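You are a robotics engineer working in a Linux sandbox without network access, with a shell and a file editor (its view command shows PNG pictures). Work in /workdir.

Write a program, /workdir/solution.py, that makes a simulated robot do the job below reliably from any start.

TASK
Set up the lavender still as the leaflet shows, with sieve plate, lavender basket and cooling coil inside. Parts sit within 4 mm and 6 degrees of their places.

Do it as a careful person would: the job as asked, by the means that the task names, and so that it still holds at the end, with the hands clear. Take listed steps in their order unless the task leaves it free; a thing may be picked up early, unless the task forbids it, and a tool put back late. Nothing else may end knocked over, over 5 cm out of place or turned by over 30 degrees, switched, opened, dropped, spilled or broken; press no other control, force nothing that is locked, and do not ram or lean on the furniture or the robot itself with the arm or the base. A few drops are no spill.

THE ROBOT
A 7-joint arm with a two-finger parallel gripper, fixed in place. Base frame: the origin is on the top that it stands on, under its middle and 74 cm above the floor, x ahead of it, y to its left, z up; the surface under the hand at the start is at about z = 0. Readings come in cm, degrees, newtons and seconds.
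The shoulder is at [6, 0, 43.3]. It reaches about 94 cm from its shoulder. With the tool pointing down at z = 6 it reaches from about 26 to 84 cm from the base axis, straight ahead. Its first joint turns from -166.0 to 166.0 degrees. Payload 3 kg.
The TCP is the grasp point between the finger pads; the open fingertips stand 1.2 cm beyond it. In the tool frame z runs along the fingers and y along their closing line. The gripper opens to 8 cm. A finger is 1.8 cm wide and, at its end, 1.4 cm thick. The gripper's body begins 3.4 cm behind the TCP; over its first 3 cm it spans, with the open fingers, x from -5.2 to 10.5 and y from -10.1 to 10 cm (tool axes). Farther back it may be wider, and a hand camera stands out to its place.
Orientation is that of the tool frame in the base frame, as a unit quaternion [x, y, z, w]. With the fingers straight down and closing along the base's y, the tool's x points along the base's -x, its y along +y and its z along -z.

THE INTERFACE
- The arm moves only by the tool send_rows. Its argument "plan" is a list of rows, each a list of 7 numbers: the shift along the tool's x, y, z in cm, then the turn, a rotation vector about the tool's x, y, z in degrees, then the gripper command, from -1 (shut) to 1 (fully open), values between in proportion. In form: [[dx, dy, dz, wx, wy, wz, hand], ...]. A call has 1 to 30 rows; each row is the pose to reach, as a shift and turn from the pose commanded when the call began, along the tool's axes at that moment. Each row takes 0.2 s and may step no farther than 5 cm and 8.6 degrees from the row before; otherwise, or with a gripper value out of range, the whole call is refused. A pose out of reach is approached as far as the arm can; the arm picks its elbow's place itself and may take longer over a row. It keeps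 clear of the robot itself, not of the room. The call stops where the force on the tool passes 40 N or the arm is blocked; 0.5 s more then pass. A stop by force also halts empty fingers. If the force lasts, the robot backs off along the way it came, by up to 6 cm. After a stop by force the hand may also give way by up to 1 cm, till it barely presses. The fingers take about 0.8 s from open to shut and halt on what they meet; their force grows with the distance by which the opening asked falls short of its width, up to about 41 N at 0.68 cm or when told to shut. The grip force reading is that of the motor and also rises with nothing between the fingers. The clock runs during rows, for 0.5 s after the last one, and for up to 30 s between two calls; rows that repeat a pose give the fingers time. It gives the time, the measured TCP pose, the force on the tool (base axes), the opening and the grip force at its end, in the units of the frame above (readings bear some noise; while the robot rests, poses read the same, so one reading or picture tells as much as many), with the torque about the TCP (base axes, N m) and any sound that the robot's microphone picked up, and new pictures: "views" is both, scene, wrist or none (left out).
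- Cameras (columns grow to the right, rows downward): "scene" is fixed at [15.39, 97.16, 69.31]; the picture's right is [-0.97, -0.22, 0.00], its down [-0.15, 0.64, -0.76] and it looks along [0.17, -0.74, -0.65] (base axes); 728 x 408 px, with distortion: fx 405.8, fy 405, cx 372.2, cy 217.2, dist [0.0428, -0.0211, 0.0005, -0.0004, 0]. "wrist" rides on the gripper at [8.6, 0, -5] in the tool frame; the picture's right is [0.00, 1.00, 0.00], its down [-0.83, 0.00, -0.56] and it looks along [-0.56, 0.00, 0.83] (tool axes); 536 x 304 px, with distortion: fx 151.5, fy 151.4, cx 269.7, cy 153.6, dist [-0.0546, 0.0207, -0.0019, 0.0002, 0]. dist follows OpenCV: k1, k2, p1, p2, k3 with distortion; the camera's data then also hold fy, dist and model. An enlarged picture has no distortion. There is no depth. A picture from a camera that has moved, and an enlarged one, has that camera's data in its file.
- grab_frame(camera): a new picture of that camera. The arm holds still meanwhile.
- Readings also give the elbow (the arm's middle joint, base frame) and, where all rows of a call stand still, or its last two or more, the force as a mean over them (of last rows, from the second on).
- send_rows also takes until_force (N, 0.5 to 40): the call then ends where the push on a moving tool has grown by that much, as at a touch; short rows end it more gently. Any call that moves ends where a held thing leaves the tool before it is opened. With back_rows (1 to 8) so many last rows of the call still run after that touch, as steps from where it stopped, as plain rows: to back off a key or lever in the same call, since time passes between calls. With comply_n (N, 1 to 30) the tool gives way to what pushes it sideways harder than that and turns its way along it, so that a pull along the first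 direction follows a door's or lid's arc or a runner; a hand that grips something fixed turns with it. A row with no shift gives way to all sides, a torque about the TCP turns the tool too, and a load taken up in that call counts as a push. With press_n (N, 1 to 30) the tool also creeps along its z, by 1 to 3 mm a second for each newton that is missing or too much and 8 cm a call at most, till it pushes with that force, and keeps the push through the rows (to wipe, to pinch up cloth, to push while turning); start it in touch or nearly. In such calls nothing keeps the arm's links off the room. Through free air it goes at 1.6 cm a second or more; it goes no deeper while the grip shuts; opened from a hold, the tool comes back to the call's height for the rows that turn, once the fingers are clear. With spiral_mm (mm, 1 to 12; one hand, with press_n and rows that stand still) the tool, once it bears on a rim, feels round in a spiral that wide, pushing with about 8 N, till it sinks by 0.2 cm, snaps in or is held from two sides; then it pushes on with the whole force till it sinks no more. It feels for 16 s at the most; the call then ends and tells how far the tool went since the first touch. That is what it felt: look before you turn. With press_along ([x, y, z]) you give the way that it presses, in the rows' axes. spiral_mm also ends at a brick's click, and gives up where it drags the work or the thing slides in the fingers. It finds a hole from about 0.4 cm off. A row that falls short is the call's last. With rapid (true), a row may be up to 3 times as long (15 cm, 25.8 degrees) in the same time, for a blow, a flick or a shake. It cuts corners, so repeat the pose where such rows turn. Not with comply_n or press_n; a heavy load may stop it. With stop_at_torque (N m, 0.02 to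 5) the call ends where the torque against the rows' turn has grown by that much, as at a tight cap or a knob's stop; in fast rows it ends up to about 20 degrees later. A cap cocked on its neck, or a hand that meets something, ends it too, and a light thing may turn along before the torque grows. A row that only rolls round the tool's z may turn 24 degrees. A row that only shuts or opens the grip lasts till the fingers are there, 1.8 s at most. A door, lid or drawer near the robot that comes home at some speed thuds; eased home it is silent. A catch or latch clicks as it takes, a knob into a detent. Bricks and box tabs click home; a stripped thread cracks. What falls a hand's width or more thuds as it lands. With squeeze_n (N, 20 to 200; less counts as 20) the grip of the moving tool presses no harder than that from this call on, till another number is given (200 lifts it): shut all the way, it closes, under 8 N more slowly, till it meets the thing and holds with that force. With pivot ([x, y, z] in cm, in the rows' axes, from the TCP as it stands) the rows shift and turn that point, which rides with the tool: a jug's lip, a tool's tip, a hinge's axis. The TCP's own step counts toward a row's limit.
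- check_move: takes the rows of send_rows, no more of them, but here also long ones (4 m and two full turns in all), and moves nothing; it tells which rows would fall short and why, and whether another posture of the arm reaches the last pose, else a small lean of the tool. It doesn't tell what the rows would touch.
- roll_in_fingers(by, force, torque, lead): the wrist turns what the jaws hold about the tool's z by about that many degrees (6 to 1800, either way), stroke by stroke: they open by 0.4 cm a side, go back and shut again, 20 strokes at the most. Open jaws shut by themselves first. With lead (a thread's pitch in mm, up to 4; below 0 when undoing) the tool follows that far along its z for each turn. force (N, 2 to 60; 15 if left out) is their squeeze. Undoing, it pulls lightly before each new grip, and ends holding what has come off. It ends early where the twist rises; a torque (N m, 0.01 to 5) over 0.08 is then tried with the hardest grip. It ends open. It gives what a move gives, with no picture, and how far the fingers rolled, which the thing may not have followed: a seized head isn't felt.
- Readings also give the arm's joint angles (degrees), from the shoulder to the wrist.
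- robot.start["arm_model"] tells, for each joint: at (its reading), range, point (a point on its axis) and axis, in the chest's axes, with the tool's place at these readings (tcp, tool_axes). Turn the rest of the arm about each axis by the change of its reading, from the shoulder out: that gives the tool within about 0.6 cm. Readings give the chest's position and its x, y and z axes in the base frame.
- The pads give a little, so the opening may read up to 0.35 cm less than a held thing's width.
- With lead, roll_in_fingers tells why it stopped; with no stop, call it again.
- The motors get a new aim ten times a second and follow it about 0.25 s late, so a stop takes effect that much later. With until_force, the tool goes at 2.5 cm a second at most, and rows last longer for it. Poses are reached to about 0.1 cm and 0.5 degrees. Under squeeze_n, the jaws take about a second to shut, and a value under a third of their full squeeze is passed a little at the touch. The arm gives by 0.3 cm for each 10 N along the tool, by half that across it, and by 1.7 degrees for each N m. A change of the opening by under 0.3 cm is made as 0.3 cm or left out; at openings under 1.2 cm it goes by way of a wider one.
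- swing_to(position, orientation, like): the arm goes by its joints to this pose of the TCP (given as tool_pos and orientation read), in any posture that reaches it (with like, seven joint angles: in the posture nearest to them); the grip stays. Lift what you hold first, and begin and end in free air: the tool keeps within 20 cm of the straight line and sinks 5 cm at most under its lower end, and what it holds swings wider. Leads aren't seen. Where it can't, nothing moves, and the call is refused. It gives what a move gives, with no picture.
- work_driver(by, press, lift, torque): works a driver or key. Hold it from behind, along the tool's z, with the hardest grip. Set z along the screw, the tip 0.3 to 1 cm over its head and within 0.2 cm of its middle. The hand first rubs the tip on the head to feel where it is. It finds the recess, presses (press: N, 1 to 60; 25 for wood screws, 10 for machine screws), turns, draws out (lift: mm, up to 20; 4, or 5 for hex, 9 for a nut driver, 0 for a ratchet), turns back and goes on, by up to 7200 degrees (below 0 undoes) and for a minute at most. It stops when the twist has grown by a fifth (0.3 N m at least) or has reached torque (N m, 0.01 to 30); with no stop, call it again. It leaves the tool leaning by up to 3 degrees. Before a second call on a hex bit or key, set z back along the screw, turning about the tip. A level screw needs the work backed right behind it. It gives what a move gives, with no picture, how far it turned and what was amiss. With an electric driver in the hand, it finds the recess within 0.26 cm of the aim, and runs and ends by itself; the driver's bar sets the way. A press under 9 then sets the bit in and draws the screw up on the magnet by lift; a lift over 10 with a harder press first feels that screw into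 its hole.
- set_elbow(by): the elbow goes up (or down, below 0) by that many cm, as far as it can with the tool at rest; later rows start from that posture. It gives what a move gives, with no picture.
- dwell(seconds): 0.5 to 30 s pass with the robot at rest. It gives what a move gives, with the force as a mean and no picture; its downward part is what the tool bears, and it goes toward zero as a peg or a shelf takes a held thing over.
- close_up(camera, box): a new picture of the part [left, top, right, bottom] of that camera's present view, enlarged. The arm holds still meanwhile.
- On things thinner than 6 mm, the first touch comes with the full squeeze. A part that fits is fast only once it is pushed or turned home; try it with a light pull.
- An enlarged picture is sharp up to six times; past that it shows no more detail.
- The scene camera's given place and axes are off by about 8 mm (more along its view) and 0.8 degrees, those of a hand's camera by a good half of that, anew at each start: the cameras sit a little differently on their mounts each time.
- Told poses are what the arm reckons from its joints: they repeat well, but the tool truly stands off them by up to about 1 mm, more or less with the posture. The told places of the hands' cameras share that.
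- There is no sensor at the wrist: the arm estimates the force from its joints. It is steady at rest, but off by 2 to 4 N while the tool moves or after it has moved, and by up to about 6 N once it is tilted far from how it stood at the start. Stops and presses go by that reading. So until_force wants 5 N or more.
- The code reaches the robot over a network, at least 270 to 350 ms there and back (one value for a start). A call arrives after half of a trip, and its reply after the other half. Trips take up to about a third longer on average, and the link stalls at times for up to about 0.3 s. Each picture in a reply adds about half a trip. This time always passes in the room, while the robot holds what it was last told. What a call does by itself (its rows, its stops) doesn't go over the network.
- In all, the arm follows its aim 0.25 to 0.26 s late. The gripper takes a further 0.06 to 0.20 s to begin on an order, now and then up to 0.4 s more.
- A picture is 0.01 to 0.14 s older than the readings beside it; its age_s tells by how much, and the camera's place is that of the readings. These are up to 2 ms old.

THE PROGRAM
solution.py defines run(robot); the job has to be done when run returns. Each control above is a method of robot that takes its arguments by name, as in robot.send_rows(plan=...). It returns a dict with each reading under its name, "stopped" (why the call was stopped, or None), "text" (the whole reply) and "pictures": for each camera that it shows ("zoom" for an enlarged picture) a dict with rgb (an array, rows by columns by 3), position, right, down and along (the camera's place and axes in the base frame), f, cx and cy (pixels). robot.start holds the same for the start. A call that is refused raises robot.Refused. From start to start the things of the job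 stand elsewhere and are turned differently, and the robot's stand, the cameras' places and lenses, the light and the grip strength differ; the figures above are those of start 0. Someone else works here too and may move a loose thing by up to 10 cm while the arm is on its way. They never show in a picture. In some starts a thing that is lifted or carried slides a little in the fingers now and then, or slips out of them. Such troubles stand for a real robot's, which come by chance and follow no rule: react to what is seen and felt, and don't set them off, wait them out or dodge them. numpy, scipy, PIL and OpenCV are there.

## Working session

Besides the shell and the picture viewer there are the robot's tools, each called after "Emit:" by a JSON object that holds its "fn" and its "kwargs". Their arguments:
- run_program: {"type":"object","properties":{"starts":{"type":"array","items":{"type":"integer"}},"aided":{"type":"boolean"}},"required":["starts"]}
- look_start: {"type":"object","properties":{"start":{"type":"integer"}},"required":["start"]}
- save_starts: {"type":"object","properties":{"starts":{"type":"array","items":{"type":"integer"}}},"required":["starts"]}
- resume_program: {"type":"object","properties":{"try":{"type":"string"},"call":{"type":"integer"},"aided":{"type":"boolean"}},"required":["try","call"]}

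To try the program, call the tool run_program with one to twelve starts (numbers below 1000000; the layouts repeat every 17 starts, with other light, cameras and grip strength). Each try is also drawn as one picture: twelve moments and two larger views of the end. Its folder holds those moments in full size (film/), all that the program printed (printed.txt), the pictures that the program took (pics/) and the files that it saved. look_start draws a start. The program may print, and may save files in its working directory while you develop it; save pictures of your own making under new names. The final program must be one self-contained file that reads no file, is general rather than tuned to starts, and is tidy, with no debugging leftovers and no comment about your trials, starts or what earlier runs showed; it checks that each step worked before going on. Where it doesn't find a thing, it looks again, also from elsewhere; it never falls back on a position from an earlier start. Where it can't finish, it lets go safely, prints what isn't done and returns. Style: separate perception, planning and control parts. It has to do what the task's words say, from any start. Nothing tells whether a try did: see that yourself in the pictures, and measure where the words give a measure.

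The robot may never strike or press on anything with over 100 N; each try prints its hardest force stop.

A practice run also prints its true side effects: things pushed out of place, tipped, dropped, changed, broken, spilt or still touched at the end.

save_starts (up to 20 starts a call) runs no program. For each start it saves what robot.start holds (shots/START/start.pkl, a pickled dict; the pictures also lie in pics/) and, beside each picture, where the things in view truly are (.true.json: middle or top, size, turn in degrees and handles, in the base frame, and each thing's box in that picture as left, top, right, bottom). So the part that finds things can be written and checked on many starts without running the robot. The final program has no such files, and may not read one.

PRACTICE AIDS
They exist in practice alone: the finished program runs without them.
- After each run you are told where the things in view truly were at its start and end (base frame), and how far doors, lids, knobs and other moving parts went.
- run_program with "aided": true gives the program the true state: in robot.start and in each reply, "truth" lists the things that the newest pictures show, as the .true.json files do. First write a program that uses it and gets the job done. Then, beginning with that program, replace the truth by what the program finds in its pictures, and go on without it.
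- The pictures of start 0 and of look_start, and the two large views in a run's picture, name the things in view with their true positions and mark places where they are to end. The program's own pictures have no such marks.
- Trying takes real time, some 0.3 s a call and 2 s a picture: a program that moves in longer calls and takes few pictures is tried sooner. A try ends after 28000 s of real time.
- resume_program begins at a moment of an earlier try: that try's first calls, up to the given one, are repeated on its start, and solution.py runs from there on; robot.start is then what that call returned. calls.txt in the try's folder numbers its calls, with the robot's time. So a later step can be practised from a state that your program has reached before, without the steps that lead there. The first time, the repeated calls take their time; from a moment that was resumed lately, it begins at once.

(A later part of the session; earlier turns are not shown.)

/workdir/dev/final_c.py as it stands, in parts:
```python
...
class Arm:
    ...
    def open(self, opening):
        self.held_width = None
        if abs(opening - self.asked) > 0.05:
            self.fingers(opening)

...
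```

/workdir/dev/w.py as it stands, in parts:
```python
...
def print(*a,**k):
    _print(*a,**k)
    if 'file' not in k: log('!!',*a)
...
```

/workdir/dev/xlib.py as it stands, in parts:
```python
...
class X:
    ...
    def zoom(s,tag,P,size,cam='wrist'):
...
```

Emit:
{"fn": "run_program", "kwargs": {"starts": [217,218,219,220,221,222], "aided": false}}

```text
start 217: the program ran to its end; ended at 1106 s after 604 calls; force stops 0; side effects: none; picture: runs/047_start217/film.png
truly, at the start (base frame, cm): still stand middle [26.6, -12.6, 6.7], turned -136.0 degrees; spirit burner middle [28.4, 25.3, 2.3], turned -10.0 degrees; large ring middle [43.9, 6.3, 0.5], turned -131.0 degrees; boiler middle [56.9, -3.3, 3.9], turned -156.0 degrees; sieve plate middle [49.2, 16.5, 1.2], turned -140.0 degrees; short column middle [70.2, 7.3, 3.8], turned 56.0 degrees; lavender basket middle [32.7, 16.6, 3.6], turned -20.0 degrees; onion dome middle [54.9, 25.9, 3.5], turned -108.0 degrees; blue flask middle [-1.4, -17.8, 2.6], turned -120.0 degrees; funnel middle [25.0, -45.2, 1.8], turned 84.0 degrees; small ring middle [6.0, -30.7, 0.5], turned -135.0 degrees; tall cooler middle [-11.8, -27.4, 5.0], turned -154.0 degrees; cooling coil middle [40.2, -32.0, 2.3], turned -26.0 degrees; swan neck middle [14.2, -45.3, 5.7], turned -135.0 degrees; thermometer middle [-5.2, -31.8, 1.4], turned 151.0 degrees
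truly, at the end (base frame, cm): still stand middle [26.5, -12.5, 6.7], turned -135.0 degrees; spirit burner middle [31.4, -7.7, 4.5], turned -105.0 degrees; large ring middle [31.9, -8.1, 8.5], turned -135.0 degrees; boiler middle [31.4, -7.6, 12.0], turned -111.0 degrees; short column middle [31.4, -7.6, 18.6], turned 31.0 degrees; onion dome middle [31.4, -7.5, 24.8], turned -154.0 degrees; blue flask middle [20.1, -18.8, 4.8], turned 15.0 degrees; small ring middle [20.5, -19.3, 12.5], turned -135.0 degrees; tall cooler middle [20.1, -18.8, 17.1], turned -109.0 degrees; cooling coil middle [20.1, -18.9, 17.5], turned -164.0 degrees; swan neck middle [25.8, -13.2, 28.2], turned -135.0 degrees; thermometer middle [31.4, -7.5, 33.1], turned -136.0 degrees
sieve plate: it has left the fingers
cooling coil: it has left the fingers
cooling coil: it is not clearly seen in its seat
The still is set up.

start 218: the program ran to its end; ended at 951 s after 544 calls; force stops 0; side effects: none; picture: runs/047_start218/film.png
truly, at the start (base frame, cm): still stand middle [27.2, 19.2, 6.7], turned -93.0 degrees; spirit burner middle [20.7, 52.3, 2.3], turned 121.0 degrees; large ring middle [3.9, 26.0, 0.5], turned 86.0 degrees; boiler middle [39.4, 49.7, 3.9], turned -80.0 degrees; sieve plate middle [-2.4, 41.1, 1.2], turned 114.0 degrees; short column middle [29.8, 66.5, 3.8], turned 57.0 degrees; lavender basket middle [9.0, 63.6, 3.6], turned 84.0 degrees; onion dome middle [43.9, 65.6, 3.5], turned 92.0 degrees; blue flask middle [23.5, -30.7, 2.6], turned -144.0 degrees; funnel middle [48.2, 13.9, 1.8], turned 35.0 degrees; small ring middle [24.3, -6.8, 0.5], turned -112.0 degrees; tall cooler middle [51.4, 1.2, 5.0], turned 25.0 degrees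; cooling coil middle [42.7, 4.9, 2.3], turned 34.0 degrees; swan neck middle [42.0, -12.0, 5.7], turned -90.0 degrees; thermometer middle [31.9, -26.6, 1.4], turned 164.0 degrees
truly, at the end (base frame, cm): still stand middle [27.2, 19.2, 6.7], turned -93.0 degrees; spirit burner middle [27.5, 26.1, 4.5], turned 58.0 degrees; large ring middle [27.2, 26.7, 8.5], turned 27.0 degrees; boiler middle [27.5, 26.1, 12.0], turned -83.0 degrees; short column middle [27.6, 26.1, 18.6], turned 34.0 degrees; onion dome middle [27.6, 26.2, 24.8], turned 78.0 degrees; blue flask middle [26.8, 10.1, 4.8], turned 42.0 degrees; funnel middle [26.8, 10.1, 7.8], turned 141.0 degrees; small ring middle [27.5, 10.1, 12.5], turned -93.0 degrees; tall cooler middle [26.8, 10.1, 17.1], turned 22.0 degrees; cooling coil middle [26.8, 10.1, 17.5], turned -81.0 degrees; swan neck middle [27.2, 18.2, 28.2], turned -93.0 degrees; thermometer middle [27.6, 26.2, 33.1], turned -93.0 degrees
cooling coil: it had to be put down tilted, and may have settled otherwise
cooling coil: it is not clearly seen in its seat
The still is set up.

start 219: the program ran to its end; ended at 803 s after 489 calls; force stops 0; side effects: none; picture: runs/047_start219/film.png
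truly, at the start (base frame, cm): still stand middle [27.9, 11.4, 6.7], turned -90.0 degrees; spirit burner middle [39.0, 40.4, 2.3], turned 75.0 degrees; large ring middle [26.8, 41.3, 0.5], turned -90.0 degrees; boiler middle [50.5, 7.7, 3.9], turned -30.0 degrees; sieve plate middle [13.4, 29.2, 1.2], turned -38.0 degrees; short column middle [33.2, 64.4, 3.8], turned -39.0 degrees; lavender basket middle [41.1, 50.0, 3.6], turned 31.0 degrees; onion dome middle [15.5, 56.4, 3.5], turned 104.0 degrees; blue flask middle [39.2, -38.2, 2.6], turned 61.0 degrees; funnel middle [35.0, -22.0, 2.4], turned -90.0 degrees; small ring middle [23.4, -17.9, 0.5], turned -80.0 degrees; tall cooler middle [19.7, -29.4, 5.0], turned -109.0 degrees; cooling coil middle [50.5, -19.6, 2.3], turned -176.0 degrees; swan neck middle [42.0, -22.0, 5.7], turned -90.0 degrees; thermometer middle [52.4, -4.8, 1.4], turned -146.0 degrees; oil phial middle [64.5, -4.0, 4.0], turned -70.0 degrees
truly, at the end (base frame, cm): still stand middle [27.9, 11.4, 6.7], turned -90.0 degrees; spirit burner middle [27.8, 18.3, 4.5], turned 34.0 degrees; large ring middle [27.6, 17.8, 8.5], turned 150.0 degrees; boiler middle [28.0, 18.3, 12.0], turned 7.0 degrees; short column middle [28.0, 18.4, 18.6], turned -39.0 degrees; onion dome middle [28.0, 18.3, 24.8], turned 84.0 degrees; blue flask middle [27.8, 2.4, 4.8], turned 173.0 degrees; small ring middle [28.6, 2.4, 12.5], turned -90.0 degrees; tall cooler middle [27.9, 2.4, 17.1], turned -30.0 degrees; cooling coil middle [27.9, 2.4, 17.5], turned -89.0 degrees; swan neck middle [28.0, 10.4, 28.2], turned -90.0 degrees; thermometer middle [28.0, 18.4, 33.1], turned -91.0 degrees
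cooling coil: it is not clearly seen in its seat
The still is set up.

start 220: the program ran to its end; ended at 875 s after 511 calls; force stops 0; side effects: none; picture: runs/047_start220/film.png
truly, at the start (base frame, cm): still stand middle [28.6, -15.1, 6.7], turned 52.0 degrees; spirit burner middle [22.8, 8.0, 2.3], turned -116.0 degrees; large ring middle [44.0, 10.6, 0.5], turned -160.0 degrees; boiler middle [57.3, -2.6, 3.9], turned -127.0 degrees; short column middle [70.1, 8.0, 3.8], turned -22.0 degrees; lavender basket middle [43.5, 34.2, 3.6], turned 44.0 degrees; onion dome middle [59.2, 24.1, 3.5], turned 53.0 degrees; blue flask middle [-10.1, -44.5, 2.6], turned 151.0 degrees; tall cooler middle [-6.9, -32.4, 5.0], turned -108.0 degrees; cooling coil middle [15.1, -34.8, 7.0], turned -135.0 degrees; swan neck middle [15.2, -44.7, 5.7], turned -135.0 degrees; leaflet middle [75.6, -10.6, 13.3], turned -137.0 degrees; oil phial middle [52.7, -41.4, 4.0], turned -129.0 degrees; oil phial middle [49.5, -46.0, 4.0], turned -149.0 degrees; oil phial middle [42.8, -48.4, 4.0], turned -115.0 degrees
truly, at the end (base frame, cm): still stand middle [28.6, -15.1, 6.7], turned 52.0 degrees; large ring middle [23.7, -20.2, 8.5], turned 52.0 degrees; boiler middle [24.3, -20.6, 12.0], turned -116.0 degrees; short column middle [24.3, -20.5, 18.6], turned -80.0 degrees; onion dome middle [24.2, -20.5, 24.8], turned -26.0 degrees; blue flask middle [34.3, -8.1, 4.8], turned 12.0 degrees; small ring middle [34.8, -7.8, 12.5], turned -68.0 degrees; tall cooler middle [34.2, -8.0, 17.1], turned -17.0 degrees; cooling coil middle [34.2, -8.0, 17.5], turned -89.0 degrees; swan neck middle [29.3, -14.2, 28.2], turned 52.0 degrees; thermometer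 middle [24.3, -20.4, 33.1], turned 52.0 degrees
The still is set up.

start 221: the program ran to its end; ended at 1061 s after 584 calls; force stops 0; side effects: none; picture: runs/047_start221/film.png
truly, at the start (base frame, cm): still stand middle [27.9, 8.0, 6.7], turned -90.0 degrees; spirit burner middle [-1.6, 23.7, 2.3], turned -3.0 degrees; large ring middle [20.7, 41.6, 0.5], turned -174.0 degrees; boiler middle [42.7, 33.8, 3.9], turned -86.0 degrees; sieve plate middle [5.4, 42.4, 1.2], turned -5.0 degrees; short column middle [44.2, 43.8, 3.8], turned -85.0 degrees; lavender basket middle [35.8, 50.3, 3.6], turned 66.0 degrees; onion dome middle [14.1, 60.2, 3.5], turned 1.0 degrees; blue flask middle [33.5, -42.3, 2.6], turned 170.0 degrees; funnel middle [42.6, 2.4, 1.8], turned -73.0 degrees; small ring middle [22.7, -19.1, 0.5], turned -57.0 degrees; cooling coil middle [51.7, -10.7, 2.3], turned 77.0 degrees; swan neck middle [42.0, -22.0, 5.7], turned -90.0 degrees; thermometer middle [47.5, -24.9, 1.4], turned -130.0 degrees; oil phial middle [66.5, 8.0, 4.0], turned -84.0 degrees; oil phial middle [67.5, 2.5, 4.0], turned -104.0 degrees
truly, at the end (base frame, cm): still stand middle [27.9, 8.0, 6.7], turned -90.0 degrees; large ring middle [28.6, 15.0, 8.5], turned -90.0 degrees; boiler middle [27.9, 15.1, 12.0], turned -166.0 degrees; short column middle [27.8, 15.1, 18.6], turned -85.0 degrees; onion dome middle [27.8, 15.0, 24.8], turned -48.0 degrees; blue flask middle [28.0, -1.1, 4.8], turned -70.0 degrees; small ring middle [28.6, -1.0, 12.5], turned -90.0 degrees; tall cooler middle [27.9, -1.0, 17.1], turned -77.0 degrees; cooling coil middle [27.9, -1.0, 17.5], turned -141.0 degrees; swan neck middle [27.9, 7.1,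 28.2], turned -90.0 degrees; thermometer middle [27.8, 15.1, 33.1], turned -90.0 degrees
onion dome: it is not under the hand
cooling coil: it had to be put down tilted, and may have settled otherwise
cooling coil: it is not clearly seen in its seat
The still is set up.

start 222: the program ran to its end; ended at 1048 s after 577 calls; force stops 0; side effects: none; picture: runs/047_start222/film.png
truly, at the start (base frame, cm): still stand middle [25.3, -31.0, 6.7], turned -94.0 degrees; spirit burner middle [21.1, -6.5, 2.3], turned -1.0 degrees; large ring middle [36.3, -4.6, 0.5], turned 176.0 degrees; boiler middle [47.1, -27.7, 3.9], turned 164.0 degrees; sieve plate middle [2.2, -20.5, 1.2], turned -177.0 degrees; short column middle [35.1, 13.6, 3.8], turned 19.0 degrees; lavender basket middle [21.6, 11.8, 3.6], turned -129.0 degrees; onion dome middle [45.0, 7.0, 3.5], turned -177.0 degrees; blue flask middle [6.8, -49.4, 2.6], turned -113.0 degrees; funnel middle [18.0, -78.8, 1.8], turned -74.0 degrees; small ring middle [27.9, -60.7, 0.5], turned -90.0 degrees; tall cooler middle [17.2, -67.5, 5.0], turned -126.0 degrees; cooling coil middle [54.2, -44.0, 2.3], turned 168.0 degrees; swan neck middle [46.3, -63.9, 5.7], turned -76.0 degrees; thermometer middle [42.0, -45.9, 1.4], turned -128.0 degrees; oil phial middle [66.5, -32.0, 4.0], turned -84.0 degrees
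truly, at the end (base frame, cm): still stand middle [25.3, -31.0, 6.7], turned -94.0 degrees; spirit burner middle [25.8, -23.9, 4.5], turned 33.0 degrees; large ring middle [25.4, -24.6, 8.5], turned 146.0 degrees; boiler middle [25.7, -24.0, 12.0], turned 120.0 degrees; short column middle [25.7, -23.9, 18.6], turned -54.0 degrees; onion dome middle [25.7, -24.0, 24.8], turned 117.0 degrees; blue flask middle [24.7, -40.0, 4.8], turned 34.0 degrees; small ring middle [25.4, -40.0, 12.5], turned -94.0 degrees; tall cooler middle [24.7, -40.0, 17.1], turned -110.0 degrees; cooling coil middle [24.7, -40.0, 17.5], turned -144.0 degrees; swan neck middle [25.2, -32.0, 28.2], turned -94.0 degrees; thermometer middle [25.7, -24.1, 33.1], turned -92.0 degrees
spirit burner: it has left the fingers
funnel: it is not where it was
cooling coil: it is not clearly seen in its seat
The still is set up.
```

```bash
cd /workdir; cat dev/seats.py; OMP_NUM_THREADS=1 python3 dev/seats.py 47 217 218 219 220 221 222
```

```text
"""seats.py RUN START.. : the close-ups taken after each release, from a plain run -> v/a.png"""
import sys,re,glob,cv2,numpy as np
rows=[]
for s in sys.argv[2:]:
    d=glob.glob('/workdir/runs/%03d_start%s'%(int(sys.argv[1]),s))[0]
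    calls=[l.split()[-1] for l in open(d+'/calls.txt') if l.strip()]
    code=''.join({'close_up':'c','send_rows':'r','swing_to':'s','check_move':'k'}.get(c,'x') for c in calls)
    pics=sorted(glob.glob(d+'/pics/*zoom.png'),key=lambda p:int(p.split('/')[-1].split('_')[0]))
    assert len(pics)==code.count('c'),(len(pics),code.count('c'))
    tiles=[]
    for m in re.finditer(r'(?=(crcrr+c[rk]+c))',code):
        n=m.start()+len(m.group(1))
        im=cv2.imread(pics[code[:n].count('c')-1]); h,w=im.shape[:2]
        im=cv2.resize(im[:,(w-h)//2:(w+h)//2],(150,150),interpolation=cv2.INTER_AREA)
        cv2.putText(im,'%s:%d'%(s,n),(2,11),0,0.4,(0,255,255),1); tiles.append(im)
    tiles+=[np.zeros((150,150,3),np.uint8)]*(-len(tiles)%9)
    rows+=[np.hstack(tiles[k:k+9]) for k in range(0,len(tiles),9)]
cv2.imwrite('/workdir/v/a.png',np.vstack(rows))
```

View /workdir/v/a.png

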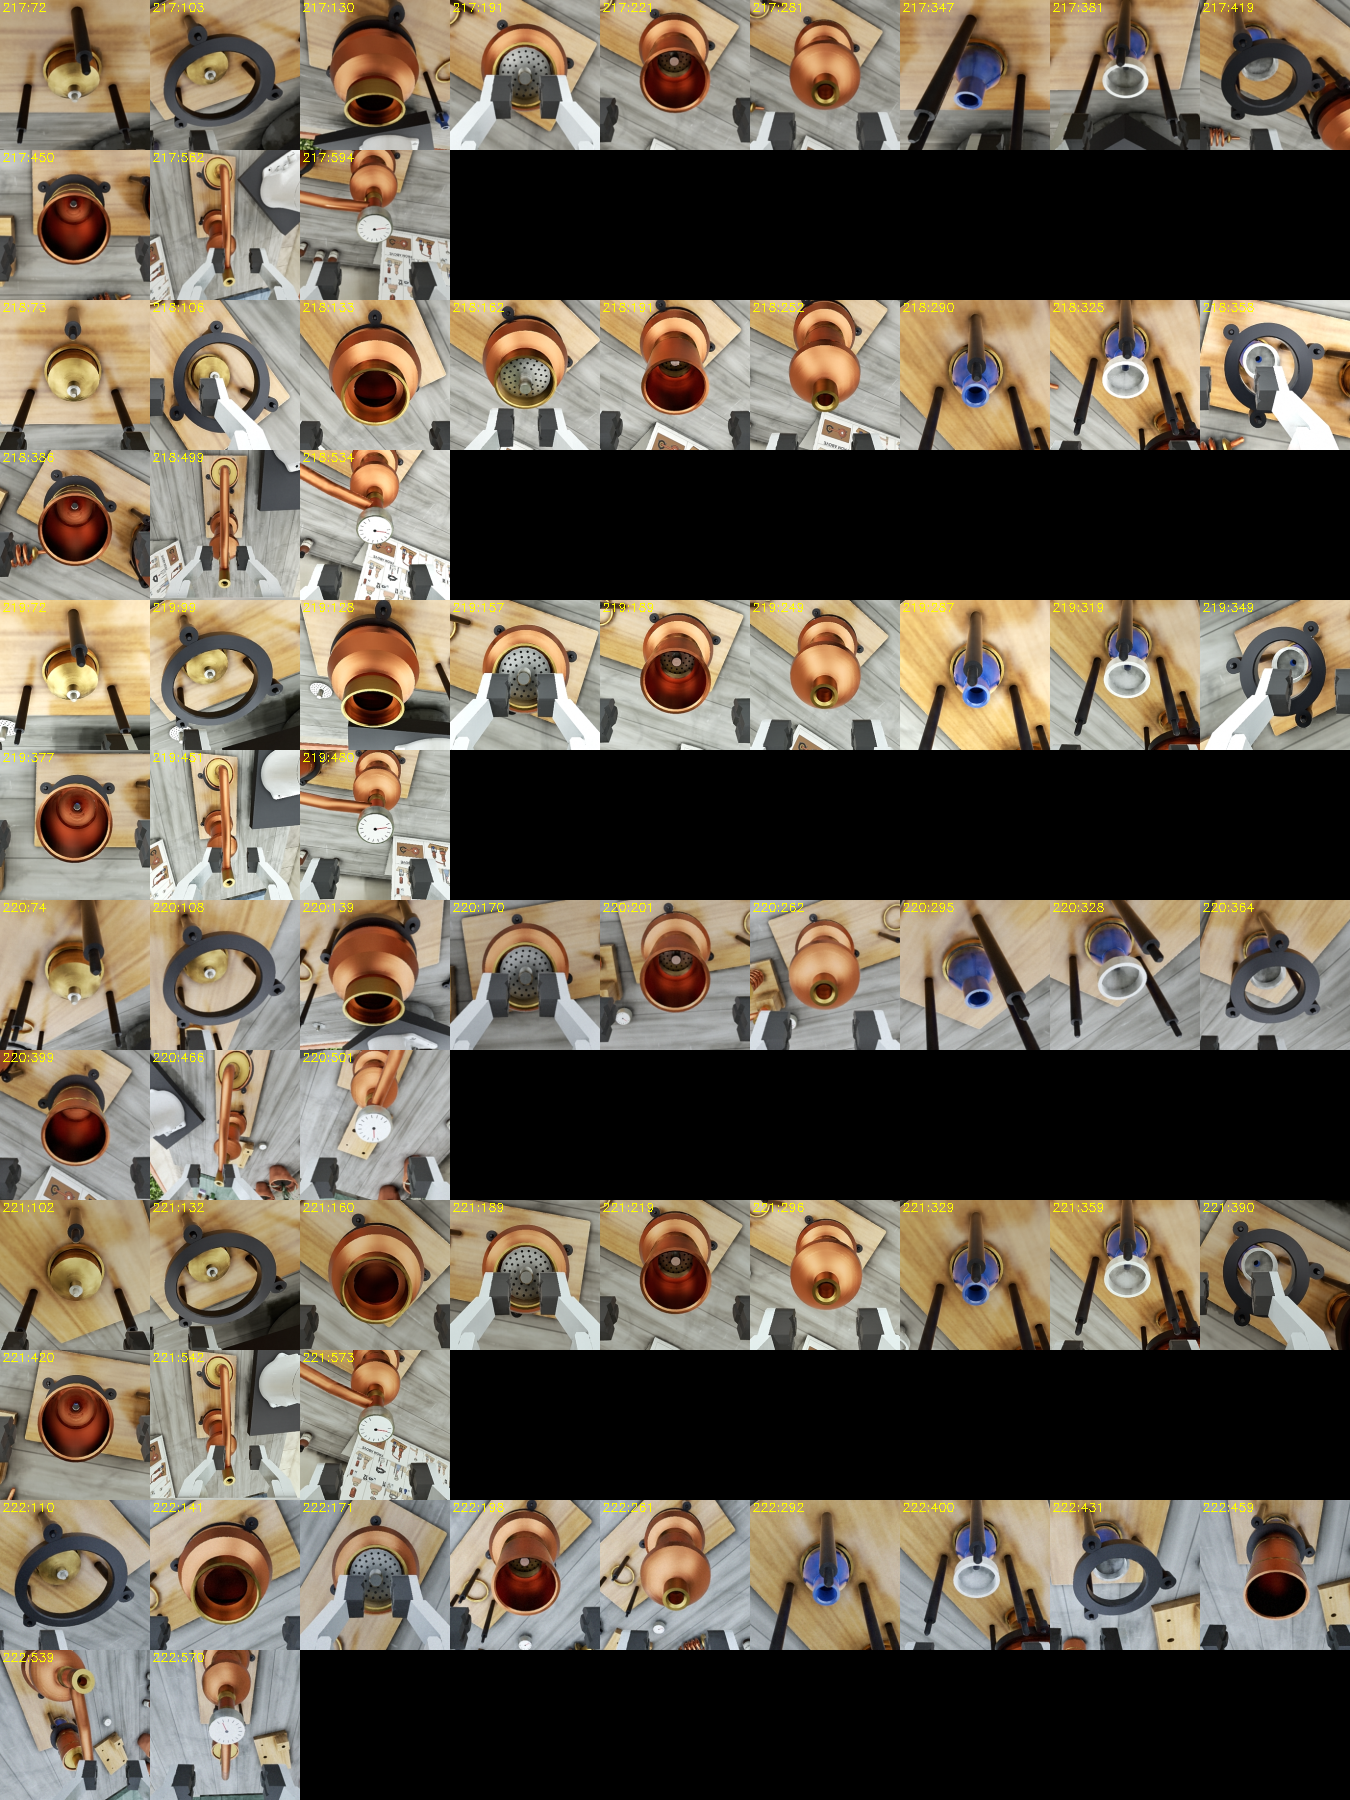

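```bash
cd /workdir && cat > dev/basket.py <<'E'
"""basket.py RUN START.. : the close-ups between the column's seating and the dome's -> v/a.png"""
import sys,re,glob,cv2,numpy as np
rows=[]
for s in sys.argv[2:]:
    d=glob.glob('/workdir/runs/%03d_start%s'%(int(sys.argv[1]),s))[0]
    calls=[l.split()[-1] for l in open(d+'/calls.txt') if l.strip()]
    code=''.join({'close_up':'c','send_rows':'r','swing_to':'s','check_move':'k'}.get(c,'x') for c in calls)
    pics=sorted(glob.glob(d+'/pics/*zoom.png'),key=lambda p:int(p.split('/')[-1].split('_')[0]))
    old={m.start()+len(m.group(1)) for m in re.finditer(r'(?=(crcrr+c[rk]+c))',code)}
    ns=sorted({m.start()+len(m.group(1)) for m in re.finditer(r'(?=(crcrr+c[rk]*c))',code)}-old)
    tiles=[]
    for n in ns[:4]:
        im=cv2.imread(pics[code[:n].count('c')-1]); h,w=im.shape[:2]
        im=cv2.resize(im[:,(w-h)//2:(w+h)//2],(230,230),interpolation=cv2.INTER_AREA)
        cv2.putText(im,'%s:%d'%(s,n),(2,11),0,0.4,(0,255,255),1); tiles.append(im)
    print(s,ns)
    rows.append(np.vstack(tiles+[np.zeros((230,230,3),np.uint8)]*(4-len(tiles))))
cv2.imwrite('/workdir/v/a.png',np.hstack(rows))
E
python3 dev/basket.py 47 217 218 219 220 221 222; python3 - <<'E'
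calls=[l.split()[-1] for l in open('/workdir/runs/047_start219/calls.txt') if l.strip()]
code=''.join({'close_up':'c','send_rows':'r','swing_to':'s','check_move':'k'}.get(c,'x') for c in calls)
print(code[157:189]); print(code[189:249])
E
```

```text
217 [252, 523]
218 [221, 460]
219 [220, 413]
220 [233, 432]
221 [252, 502]
222 [230, 499]
ssrcckrcrkrrrcsssscrkrcrcrcrrcrc
rsscckrcrkrrrcsscrrkrckrcrcrrccssrcckrckrrrcssscrrkrcrcrrcrc
```

View /workdir/v/a.png

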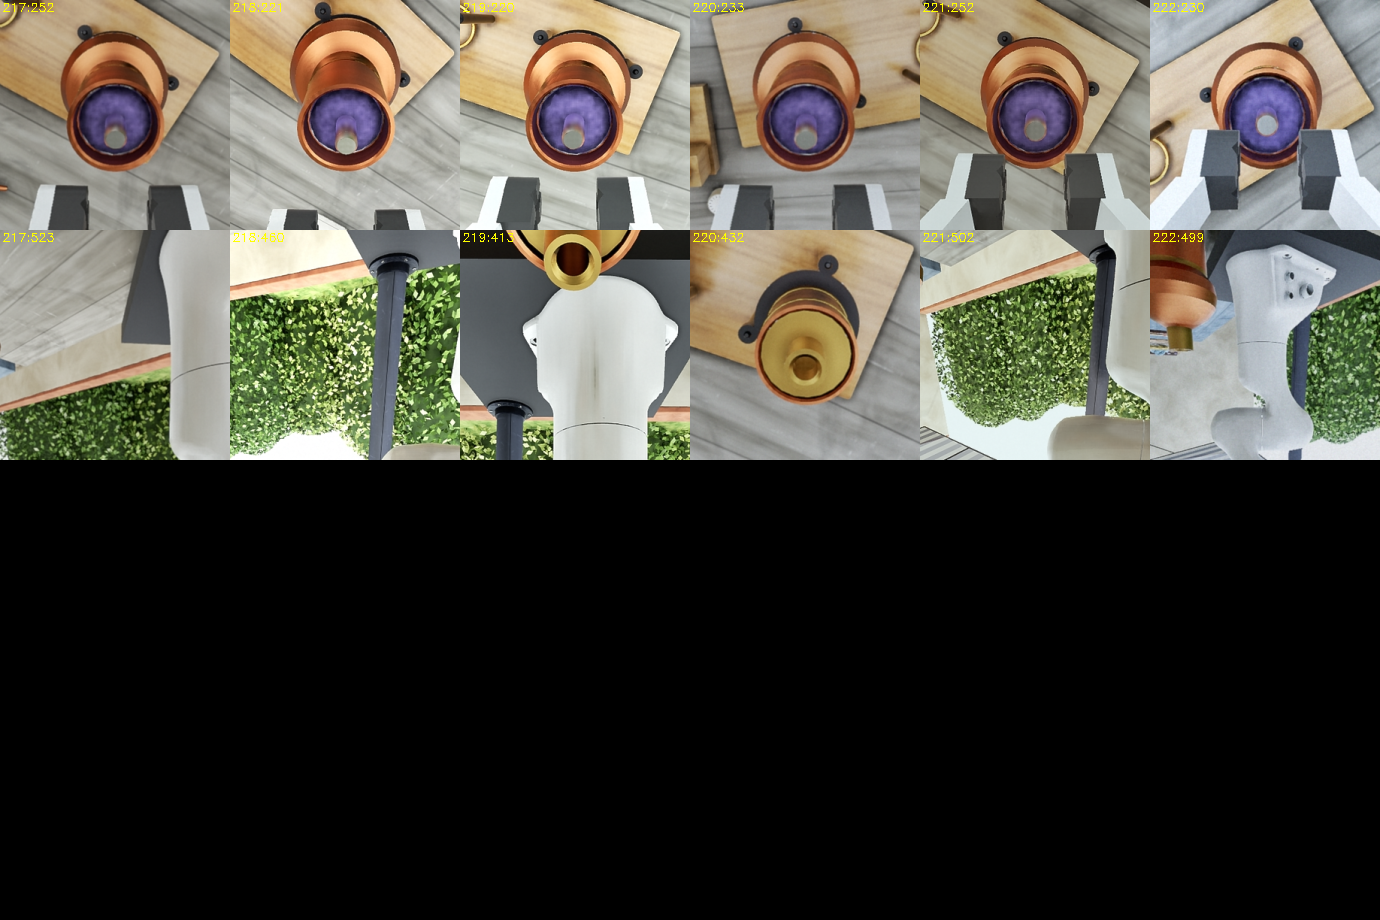

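Emit:
{"fn": "run_program", "kwargs": {"starts": [223,225,226,227,228,229], "aided": false}}

```text
start 223: the program ran to its end; ended at 1025 s after 609 calls; force stops 0; side effects: none; picture: runs/048_start223/film.png
truly, at the start (base frame, cm): still stand middle [26.4, 23.7, 6.7], turned -92.0 degrees; spirit burner middle [2.9, 28.0, 2.3], turned 158.0 degrees; large ring middle [30.8, 52.9, 0.5], turned 106.0 degrees; boiler middle [50.2, 20.5, 3.9], turned -116.0 degrees; sieve plate middle [17.7, 63.4, 1.2], turned -79.0 degrees; short column middle [35.5, 65.7, 3.8], turned -37.0 degrees; lavender basket middle [43.2, 40.6, 3.6], turned 58.0 degrees; onion dome middle [6.1, 63.5, 3.5], turned -104.0 degrees; blue flask middle [14.3, -14.6, 2.6], turned -143.0 degrees; funnel middle [29.8, -18.2, 1.4], turned 114.0 degrees; small ring middle [19.9, -2.7, 0.5], turned -90.0 degrees; tall cooler middle [33.0, -28.8, 5.0], turned 170.0 degrees; cooling coil middle [44.7, 5.8, 2.3], turned -47.0 degrees; swan neck middle [42.0, -12.0, 5.7], turned -90.0 degrees; thermometer middle [15.2, -22.1, 1.4], turned -63.0 degrees; leaflet middle [61.1, 56.0, 13.3], turned -93.0 degrees
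truly, at the end (base frame, cm): still stand middle [26.4, 23.7, 6.7], turned -92.0 degrees; spirit burner middle [26.6, 30.8, 4.5], turned 69.0 degrees; large ring middle [26.3, 30.1, 8.5], turned 148.0 degrees; boiler middle [26.6, 30.8, 12.0], turned -88.0 degrees; short column middle [26.7, 30.8, 18.6], turned -50.0 degrees; onion dome middle [26.7, 30.8, 24.8], turned -134.0 degrees; small ring middle [26.7, 14.7, 12.5], turned -92.0 degrees; tall cooler middle [26.1, 14.7, 17.1], turned -102.0 degrees; cooling coil middle [26.1, 14.7, 17.5], turned -111.0 degrees; swan neck middle [26.4, 22.8, 28.2], turned -92.0 degrees; thermometer middle [26.7, 30.8, 33.1], turned -92.0 degrees
funnel: it had to be put down tilted, and may have settled otherwise
cooling coil: it had to be put down tilted, and may have settled otherwise
cooling coil: it is not clearly seen in its seat
The still is set up.

start 225: the program ran to its end; ended at 831 s after 501 calls; force stops 0; side effects: none; picture: runs/048_start225/film.png
truly, at the start (base frame, cm): still stand middle [41.0, -5.7, 6.7], turned 169.0 degrees; spirit burner middle [16.1, 31.6, 2.3], turned -142.0 degrees; large ring middle [23.4, 18.0, 0.5], turned -87.0 degrees; boiler middle [41.6, 19.3, 3.9], turned -75.0 degrees; sieve plate middle [21.3, 53.4, 1.2], turned 36.0 degrees; short column middle [40.2, 36.1, 3.8], turned 30.0 degrees; lavender basket middle [26.3, 30.5, 3.6], turned -95.0 degrees; onion dome middle [37.6, 53.2, 3.5], turned 164.0 degrees; blue flask middle [13.4, -50.8, 2.6], turned 78.0 degrees; funnel middle [26.2, -40.6, 1.8], turned 127.0 degrees; small ring middle [16.5, -26.8, 0.5], turned -55.0 degrees; tall cooler middle [31.2, -50.1, 5.0], turned 36.0 degrees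; cooling coil middle [35.0, -25.0, 7.0], turned -90.0 degrees; swan neck middle [42.0, -32.0, 5.7], turned -90.0 degrees; thermometer middle [47.0, -30.2, 1.4], turned -88.0 degrees; oil phial middle [64.5, -14.0, 4.0], turned -70.0 degrees
truly, at the end (base frame, cm): still stand middle [41.0, -5.7, 6.7], turned 169.0 degrees; spirit burner middle [47.9, -7.0, 4.5], turned 88.0 degrees; large ring middle [47.7, -7.7, 8.5], turned 169.0 degrees; boiler middle [47.9, -7.1, 12.0], turned -106.0 degrees; short column middle [47.9, -7.1, 18.6], turned -31.0 degrees; onion dome middle [47.9, -7.1, 24.8], turned 95.0 degrees; blue flask middle [32.1, -4.0, 4.8], turned -143.0 degrees; funnel middle [32.2, -4.0, 7.8], turned 166.0 degrees; small ring middle [32.0, -4.7, 12.5], turned 169.0 degrees; tall cooler middle [32.1, -4.0, 17.1], turned -85.0 degrees; cooling coil middle [32.1, -4.0, 17.5], turned -61.0 degrees; swan neck middle [40.1, -5.6, 28.2], turned 169.0 degrees; thermometer middle [48.0, -7.2, 33.1], turned 169.0 degrees
The still is set up.

start 226: the program ran to its end; ended at 917 s after 521 calls; force stops 0; side effects: none; picture: runs/048_start226/film.png
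truly, at the start (base frame, cm): still stand middle [33.6, -8.6, 6.7], turned -131.0 degrees; spirit burner middle [74.6, 13.6, 2.3], turned -84.0 degrees; large ring middle [51.4, -19.2, 0.5], turned 138.0 degrees; boiler middle [56.5, 7.5, 3.9], turned -114.0 degrees; sieve plate middle [36.0, 15.4, 1.2], turned -39.0 degrees; short column middle [66.5, 22.5, 3.8], turned -58.0 degrees; lavender basket middle [40.2, 32.0, 3.6], turned -28.0 degrees; onion dome middle [59.8, 34.2, 3.5], turned 25.0 degrees; funnel middle [39.7, -26.5, 1.8], turned 101.0 degrees; small ring middle [13.1, -22.6, 0.5], turned -127.0 degrees; tall cooler middle [-3.0, -42.7, 5.0], turned 131.0 degrees; cooling coil middle [21.2, -28.3, 7.0], turned -135.0 degrees; swan neck middle [21.2, -38.2, 5.7], turned -135.0 degrees; thermometer middle [26.6, -39.9, 1.4], turned -107.0 degrees; leaflet middle [79.5, -5.2, 13.3], turned -134.0 degrees
truly, at the end (base frame, cm): still stand middle [33.7, -8.7, 6.7], turned -131.0 degrees; spirit burner middle [38.3, -3.5, 4.5], turned -120.0 degrees; large ring middle [38.8, -3.9, 8.5], turned -131.0 degrees; boiler middle [38.4, -3.5, 12.0], turned 135.0 degrees; short column middle [38.4, -3.5, 18.6], turned -89.0 degrees; onion dome middle [38.5, -3.5, 24.8], turned -21.0 degrees; blue flask middle [27.8, -15.6, 4.8], turned 19.0 degrees; funnel middle [27.8, -15.7, 7.8], turned 91.0 degrees; small ring middle [27.9, -14.9, 12.5], turned -11.0 degrees; tall cooler middle [27.8, -15.5, 17.1], turned -139.0 degrees; cooling coil middle [27.8, -15.5, 17.5], turned -111.0 degrees; swan neck middle [33.2, -9.5, 28.2], turned -132.0 degrees; thermometer middle [38.5, -3.5, 33.1], turned -132.0 degrees
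The still is set up.

start 227: the program ran to its end; ended at 975 s after 542 calls; force stops 0; side effects: none; picture: runs/048_start227/film.png
truly, at the start (base frame, cm): still stand middle [26.3, 7.7, 6.7], turned -88.0 degrees; spirit burner middle [3.7, 31.7, 2.3], turned -6.0 degrees; large ring middle [22.3, 34.4, 0.5], turned 4.0 degrees; boiler middle [40.6, 33.7, 3.9], turned 167.0 degrees; sieve plate middle [34.3, 44.2, 1.2], turned 6.0 degrees; short column middle [34.6, 60.7, 3.8], turned 77.0 degrees; lavender basket middle [21.1, 47.9, 3.6], turned 75.0 degrees; onion dome middle [20.6, 61.4, 3.5], turned -135.0 degrees; funnel middle [49.7, -10.2, 1.8], turned 27.0 degrees; small ring middle [25.7, -21.4, 0.5], turned -86.0 degrees; cooling coil middle [47.5, 12.4, 2.3], turned -46.0 degrees; swan neck middle [42.1, -26.7, 5.7], turned -89.0 degrees; thermometer middle [48.7, -29.8, 1.4], turned 155.0 degrees; leaflet middle [59.8, 45.4, 13.3], turned -93.0 degrees; oil phial middle [66.5, 8.0, 4.0], turned -84.0 degrees; oil phial middle [67.5, 2.5, 4.0], turned -104.0 degrees
truly, at the end (base frame, cm): still stand middle [26.3, 7.7, 6.7], turned -88.0 degrees; large ring middle [25.8, 15.3, 8.5], turned 32.0 degrees; boiler middle [26.2, 14.8, 12.0], turned 109.0 degrees; short column middle [26.2, 14.7, 18.6], turned 89.0 degrees; onion dome middle [26.2, 14.7, 24.8], turned -172.0 degrees; blue flask middle [26.6, -1.2, 4.8], turned 93.0 degrees; small ring middle [27.3, -1.3, 12.5], turned -88.0 degrees; tall cooler middle [26.7, -1.3, 17.1], turned 16.0 degrees; cooling coil middle [26.7, -1.3, 17.5], turned -123.0 degrees; swan neck middle [26.4, 6.7, 28.2], turned -88.0 degrees; thermometer middle [26.2, 14.7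, 33.1], turned -90.0 degrees
cooling coil: it is not clearly seen in its seat
The still is set up.

start 228: the program ran to its end; ended at 1006 s after 544 calls; force stops 0; side effects: none; picture: runs/048_start228/film.png
truly, at the start (base frame, cm): still stand middle [28.9, -14.6, 6.7], turned -134.0 degrees; spirit burner middle [64.3, 8.6, 2.3], turned -145.0 degrees; large ring middle [46.8, 4.4, 0.5], turned -138.0 degrees; boiler middle [58.1, -3.1, 3.9], turned -137.0 degrees; sieve plate middle [31.9, 18.9, 1.2], turned 172.0 degrees; short column middle [57.6, 14.3, 3.8], turned 116.0 degrees; lavender basket middle [26.6, 6.7, 3.6], turned 35.0 degrees; onion dome middle [45.5, 30.3, 3.5], turned 149.0 degrees; funnel middle [33.7, -39.5, 1.8], turned -178.0 degrees; small ring middle [7.1, -31.0, 0.5], turned -170.0 degrees; tall cooler middle [-8.8, -29.2, 5.0], turned -113.0 degrees; cooling coil middle [41.1, -37.0, 2.2], turned 129.0 degrees; swan neck middle [17.3, -50.5, 5.7], turned -121.0 degrees; thermometer middle [-16.1, -41.5, 1.4], turned -38.0 degrees; leaflet middle [72.2, -13.5, 13.3], turned -133.0 degrees
truly, at the end (base frame, cm): still stand middle [28.9, -14.6, 6.7], turned -134.0 degrees; spirit burner middle [33.7, -9.6, 4.5], turned 161.0 degrees; large ring middle [33.1, -9.8, 8.5], turned 106.0 degrees; boiler middle [33.8, -9.7, 12.0], turned 63.0 degrees; short column middle [33.8, -9.6, 18.6], turned 61.0 degrees; onion dome middle [33.8, -9.7, 24.8], turned 85.0 degrees; blue flask middle [22.6, -21.1, 4.8], turned 86.0 degrees; funnel middle [22.6, -21.2, 7.8], turned 167.0 degrees; small ring middle [21.9, -21.3, 12.5], turned 106.0 degrees; tall cooler middle [22.6, -21.1, 17.1], turned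 -27.0 degrees; cooling coil middle [22.6, -21.2, 17.5], turned -90.0 degrees; swan neck middle [28.2, -15.5, 28.2], turned -134.0 degrees; thermometer middle [33.7, -9.7, 33.1], turned -134.0 degrees
large ring: it has left the fingers
sieve plate: it is not under the hand
cooling coil: it is not clearly seen in its seat
The still is set up.

start 229: the program ran to its end; ended at 1495 s after 730 calls; force stops 0; side effects: none; picture: runs/048_start229/film.png
truly, at the start (base frame, cm): still stand middle [27.0, -11.0, 6.7], turned -137.0 degrees; spirit burner middle [17.3, 5.6, 2.3], turned 60.0 degrees; large ring middle [35.0, 31.9, 0.5], turned 53.0 degrees; boiler middle [59.1, -0.7, 3.9], turned -139.0 degrees; sieve plate middle [64.6, 25.1, 1.2], turned -175.0 degrees; short column middle [71.2, 18.5, 3.8], turned -105.0 degrees; lavender basket middle [25.8, 24.5, 3.6], turned -108.0 degrees; onion dome middle [51.6, 14.5, 3.5], turned 27.0 degrees; blue flask middle [-2.8, -20.3, 2.6], turned -140.0 degrees; funnel middle [35.7, -38.2, 1.8], turned 84.0 degrees; small ring middle [42.9, -21.8, 0.5], turned -69.0 degrees; tall cooler middle [-0.4, -40.1, 5.0], turned 13.0 degrees; cooling coil middle [6.1, -27.5, 2.3], turned -44.0 degrees; swan neck middle [17.4, -46.4, 5.7], turned -123.0 degrees; thermometer middle [-13.9, -47.6, 1.4], turned 20.0 degrees; parts board middle [14.5, -44.5, 2.9], turned -123.0 degrees
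truly, at the end (base frame, cm): still stand middle [27.0, -11.1, 6.7], turned -137.0 degrees; spirit burner middle [32.2, -6.3, 4.5], turned 123.0 degrees; large ring middle [32.4, -5.7, 8.5], turned -17.0 degrees; boiler middle [32.3, -6.4, 12.0], turned 53.0 degrees; short column middle [32.3, -6.3, 18.6], turned -143.0 degrees; onion dome middle [32.3, -6.3, 24.8], turned 70.0 degrees; blue flask middle [20.3, -17.1, 4.8], turned 153.0 degrees; funnel middle [20.3, -17.1, 7.8], turned -174.0 degrees; small ring middle [20.8, -17.7, 12.5], turned -137.0 degrees; tall cooler middle [20.4, -17.2, 17.1], turned 86.0 degrees; cooling coil middle [20.4, -17.1, 17.5], turned -180.0 degrees; swan neck middle [26.4, -11.7, 28.2], turned -138.0 degrees; thermometer middle [32.3, -6.3, 33.1], turned -138.0 degrees
spirit burner: the hand's way is blocked
spirit burner: the hand's way is blocked
spirit burner: the hand's way is blocked
spirit burner: the hand's way is blocked
spirit burner: it has left the fingers
onion dome: it has left the fingers
swan neck: it has left the fingers
swan neck: there is no free way for the arm
swan neck: there is no free way for the arm
swan neck: there is no free way for the arm
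swan neck: there is no free way for the arm
swan neck: there is no free way for the arm
swan neck: there is no free way for the arm
swan neck: there is no free way for the arm
swan neck: there is no free way for the arm
swan neck: there is no free way for the arm
swan neck: there is no free way for the arm
swan neck: there is no free way for the arm
swan neck: there is no free way for the arm
swan neck: there was no place to put it but where it came from
swan neck: it had to be put down tilted, and may have settled otherwise
The still is set up.
```

```bash
cd /workdir; python3 dev/basket.py 48 223 225 226 227 228 229; python3 -c "
import cv2; im=cv2.imread('v/a.png'); cv2.imwrite('v/b.png',im[:690])"; python3 dev/seats.py 48 223 225 226 227 228 229
```

```text
223 [223, 526]
225 [231, 427]
226 [224, 449]
227 [227, 457]
228 [254, 466]
229 [286, 534]
```

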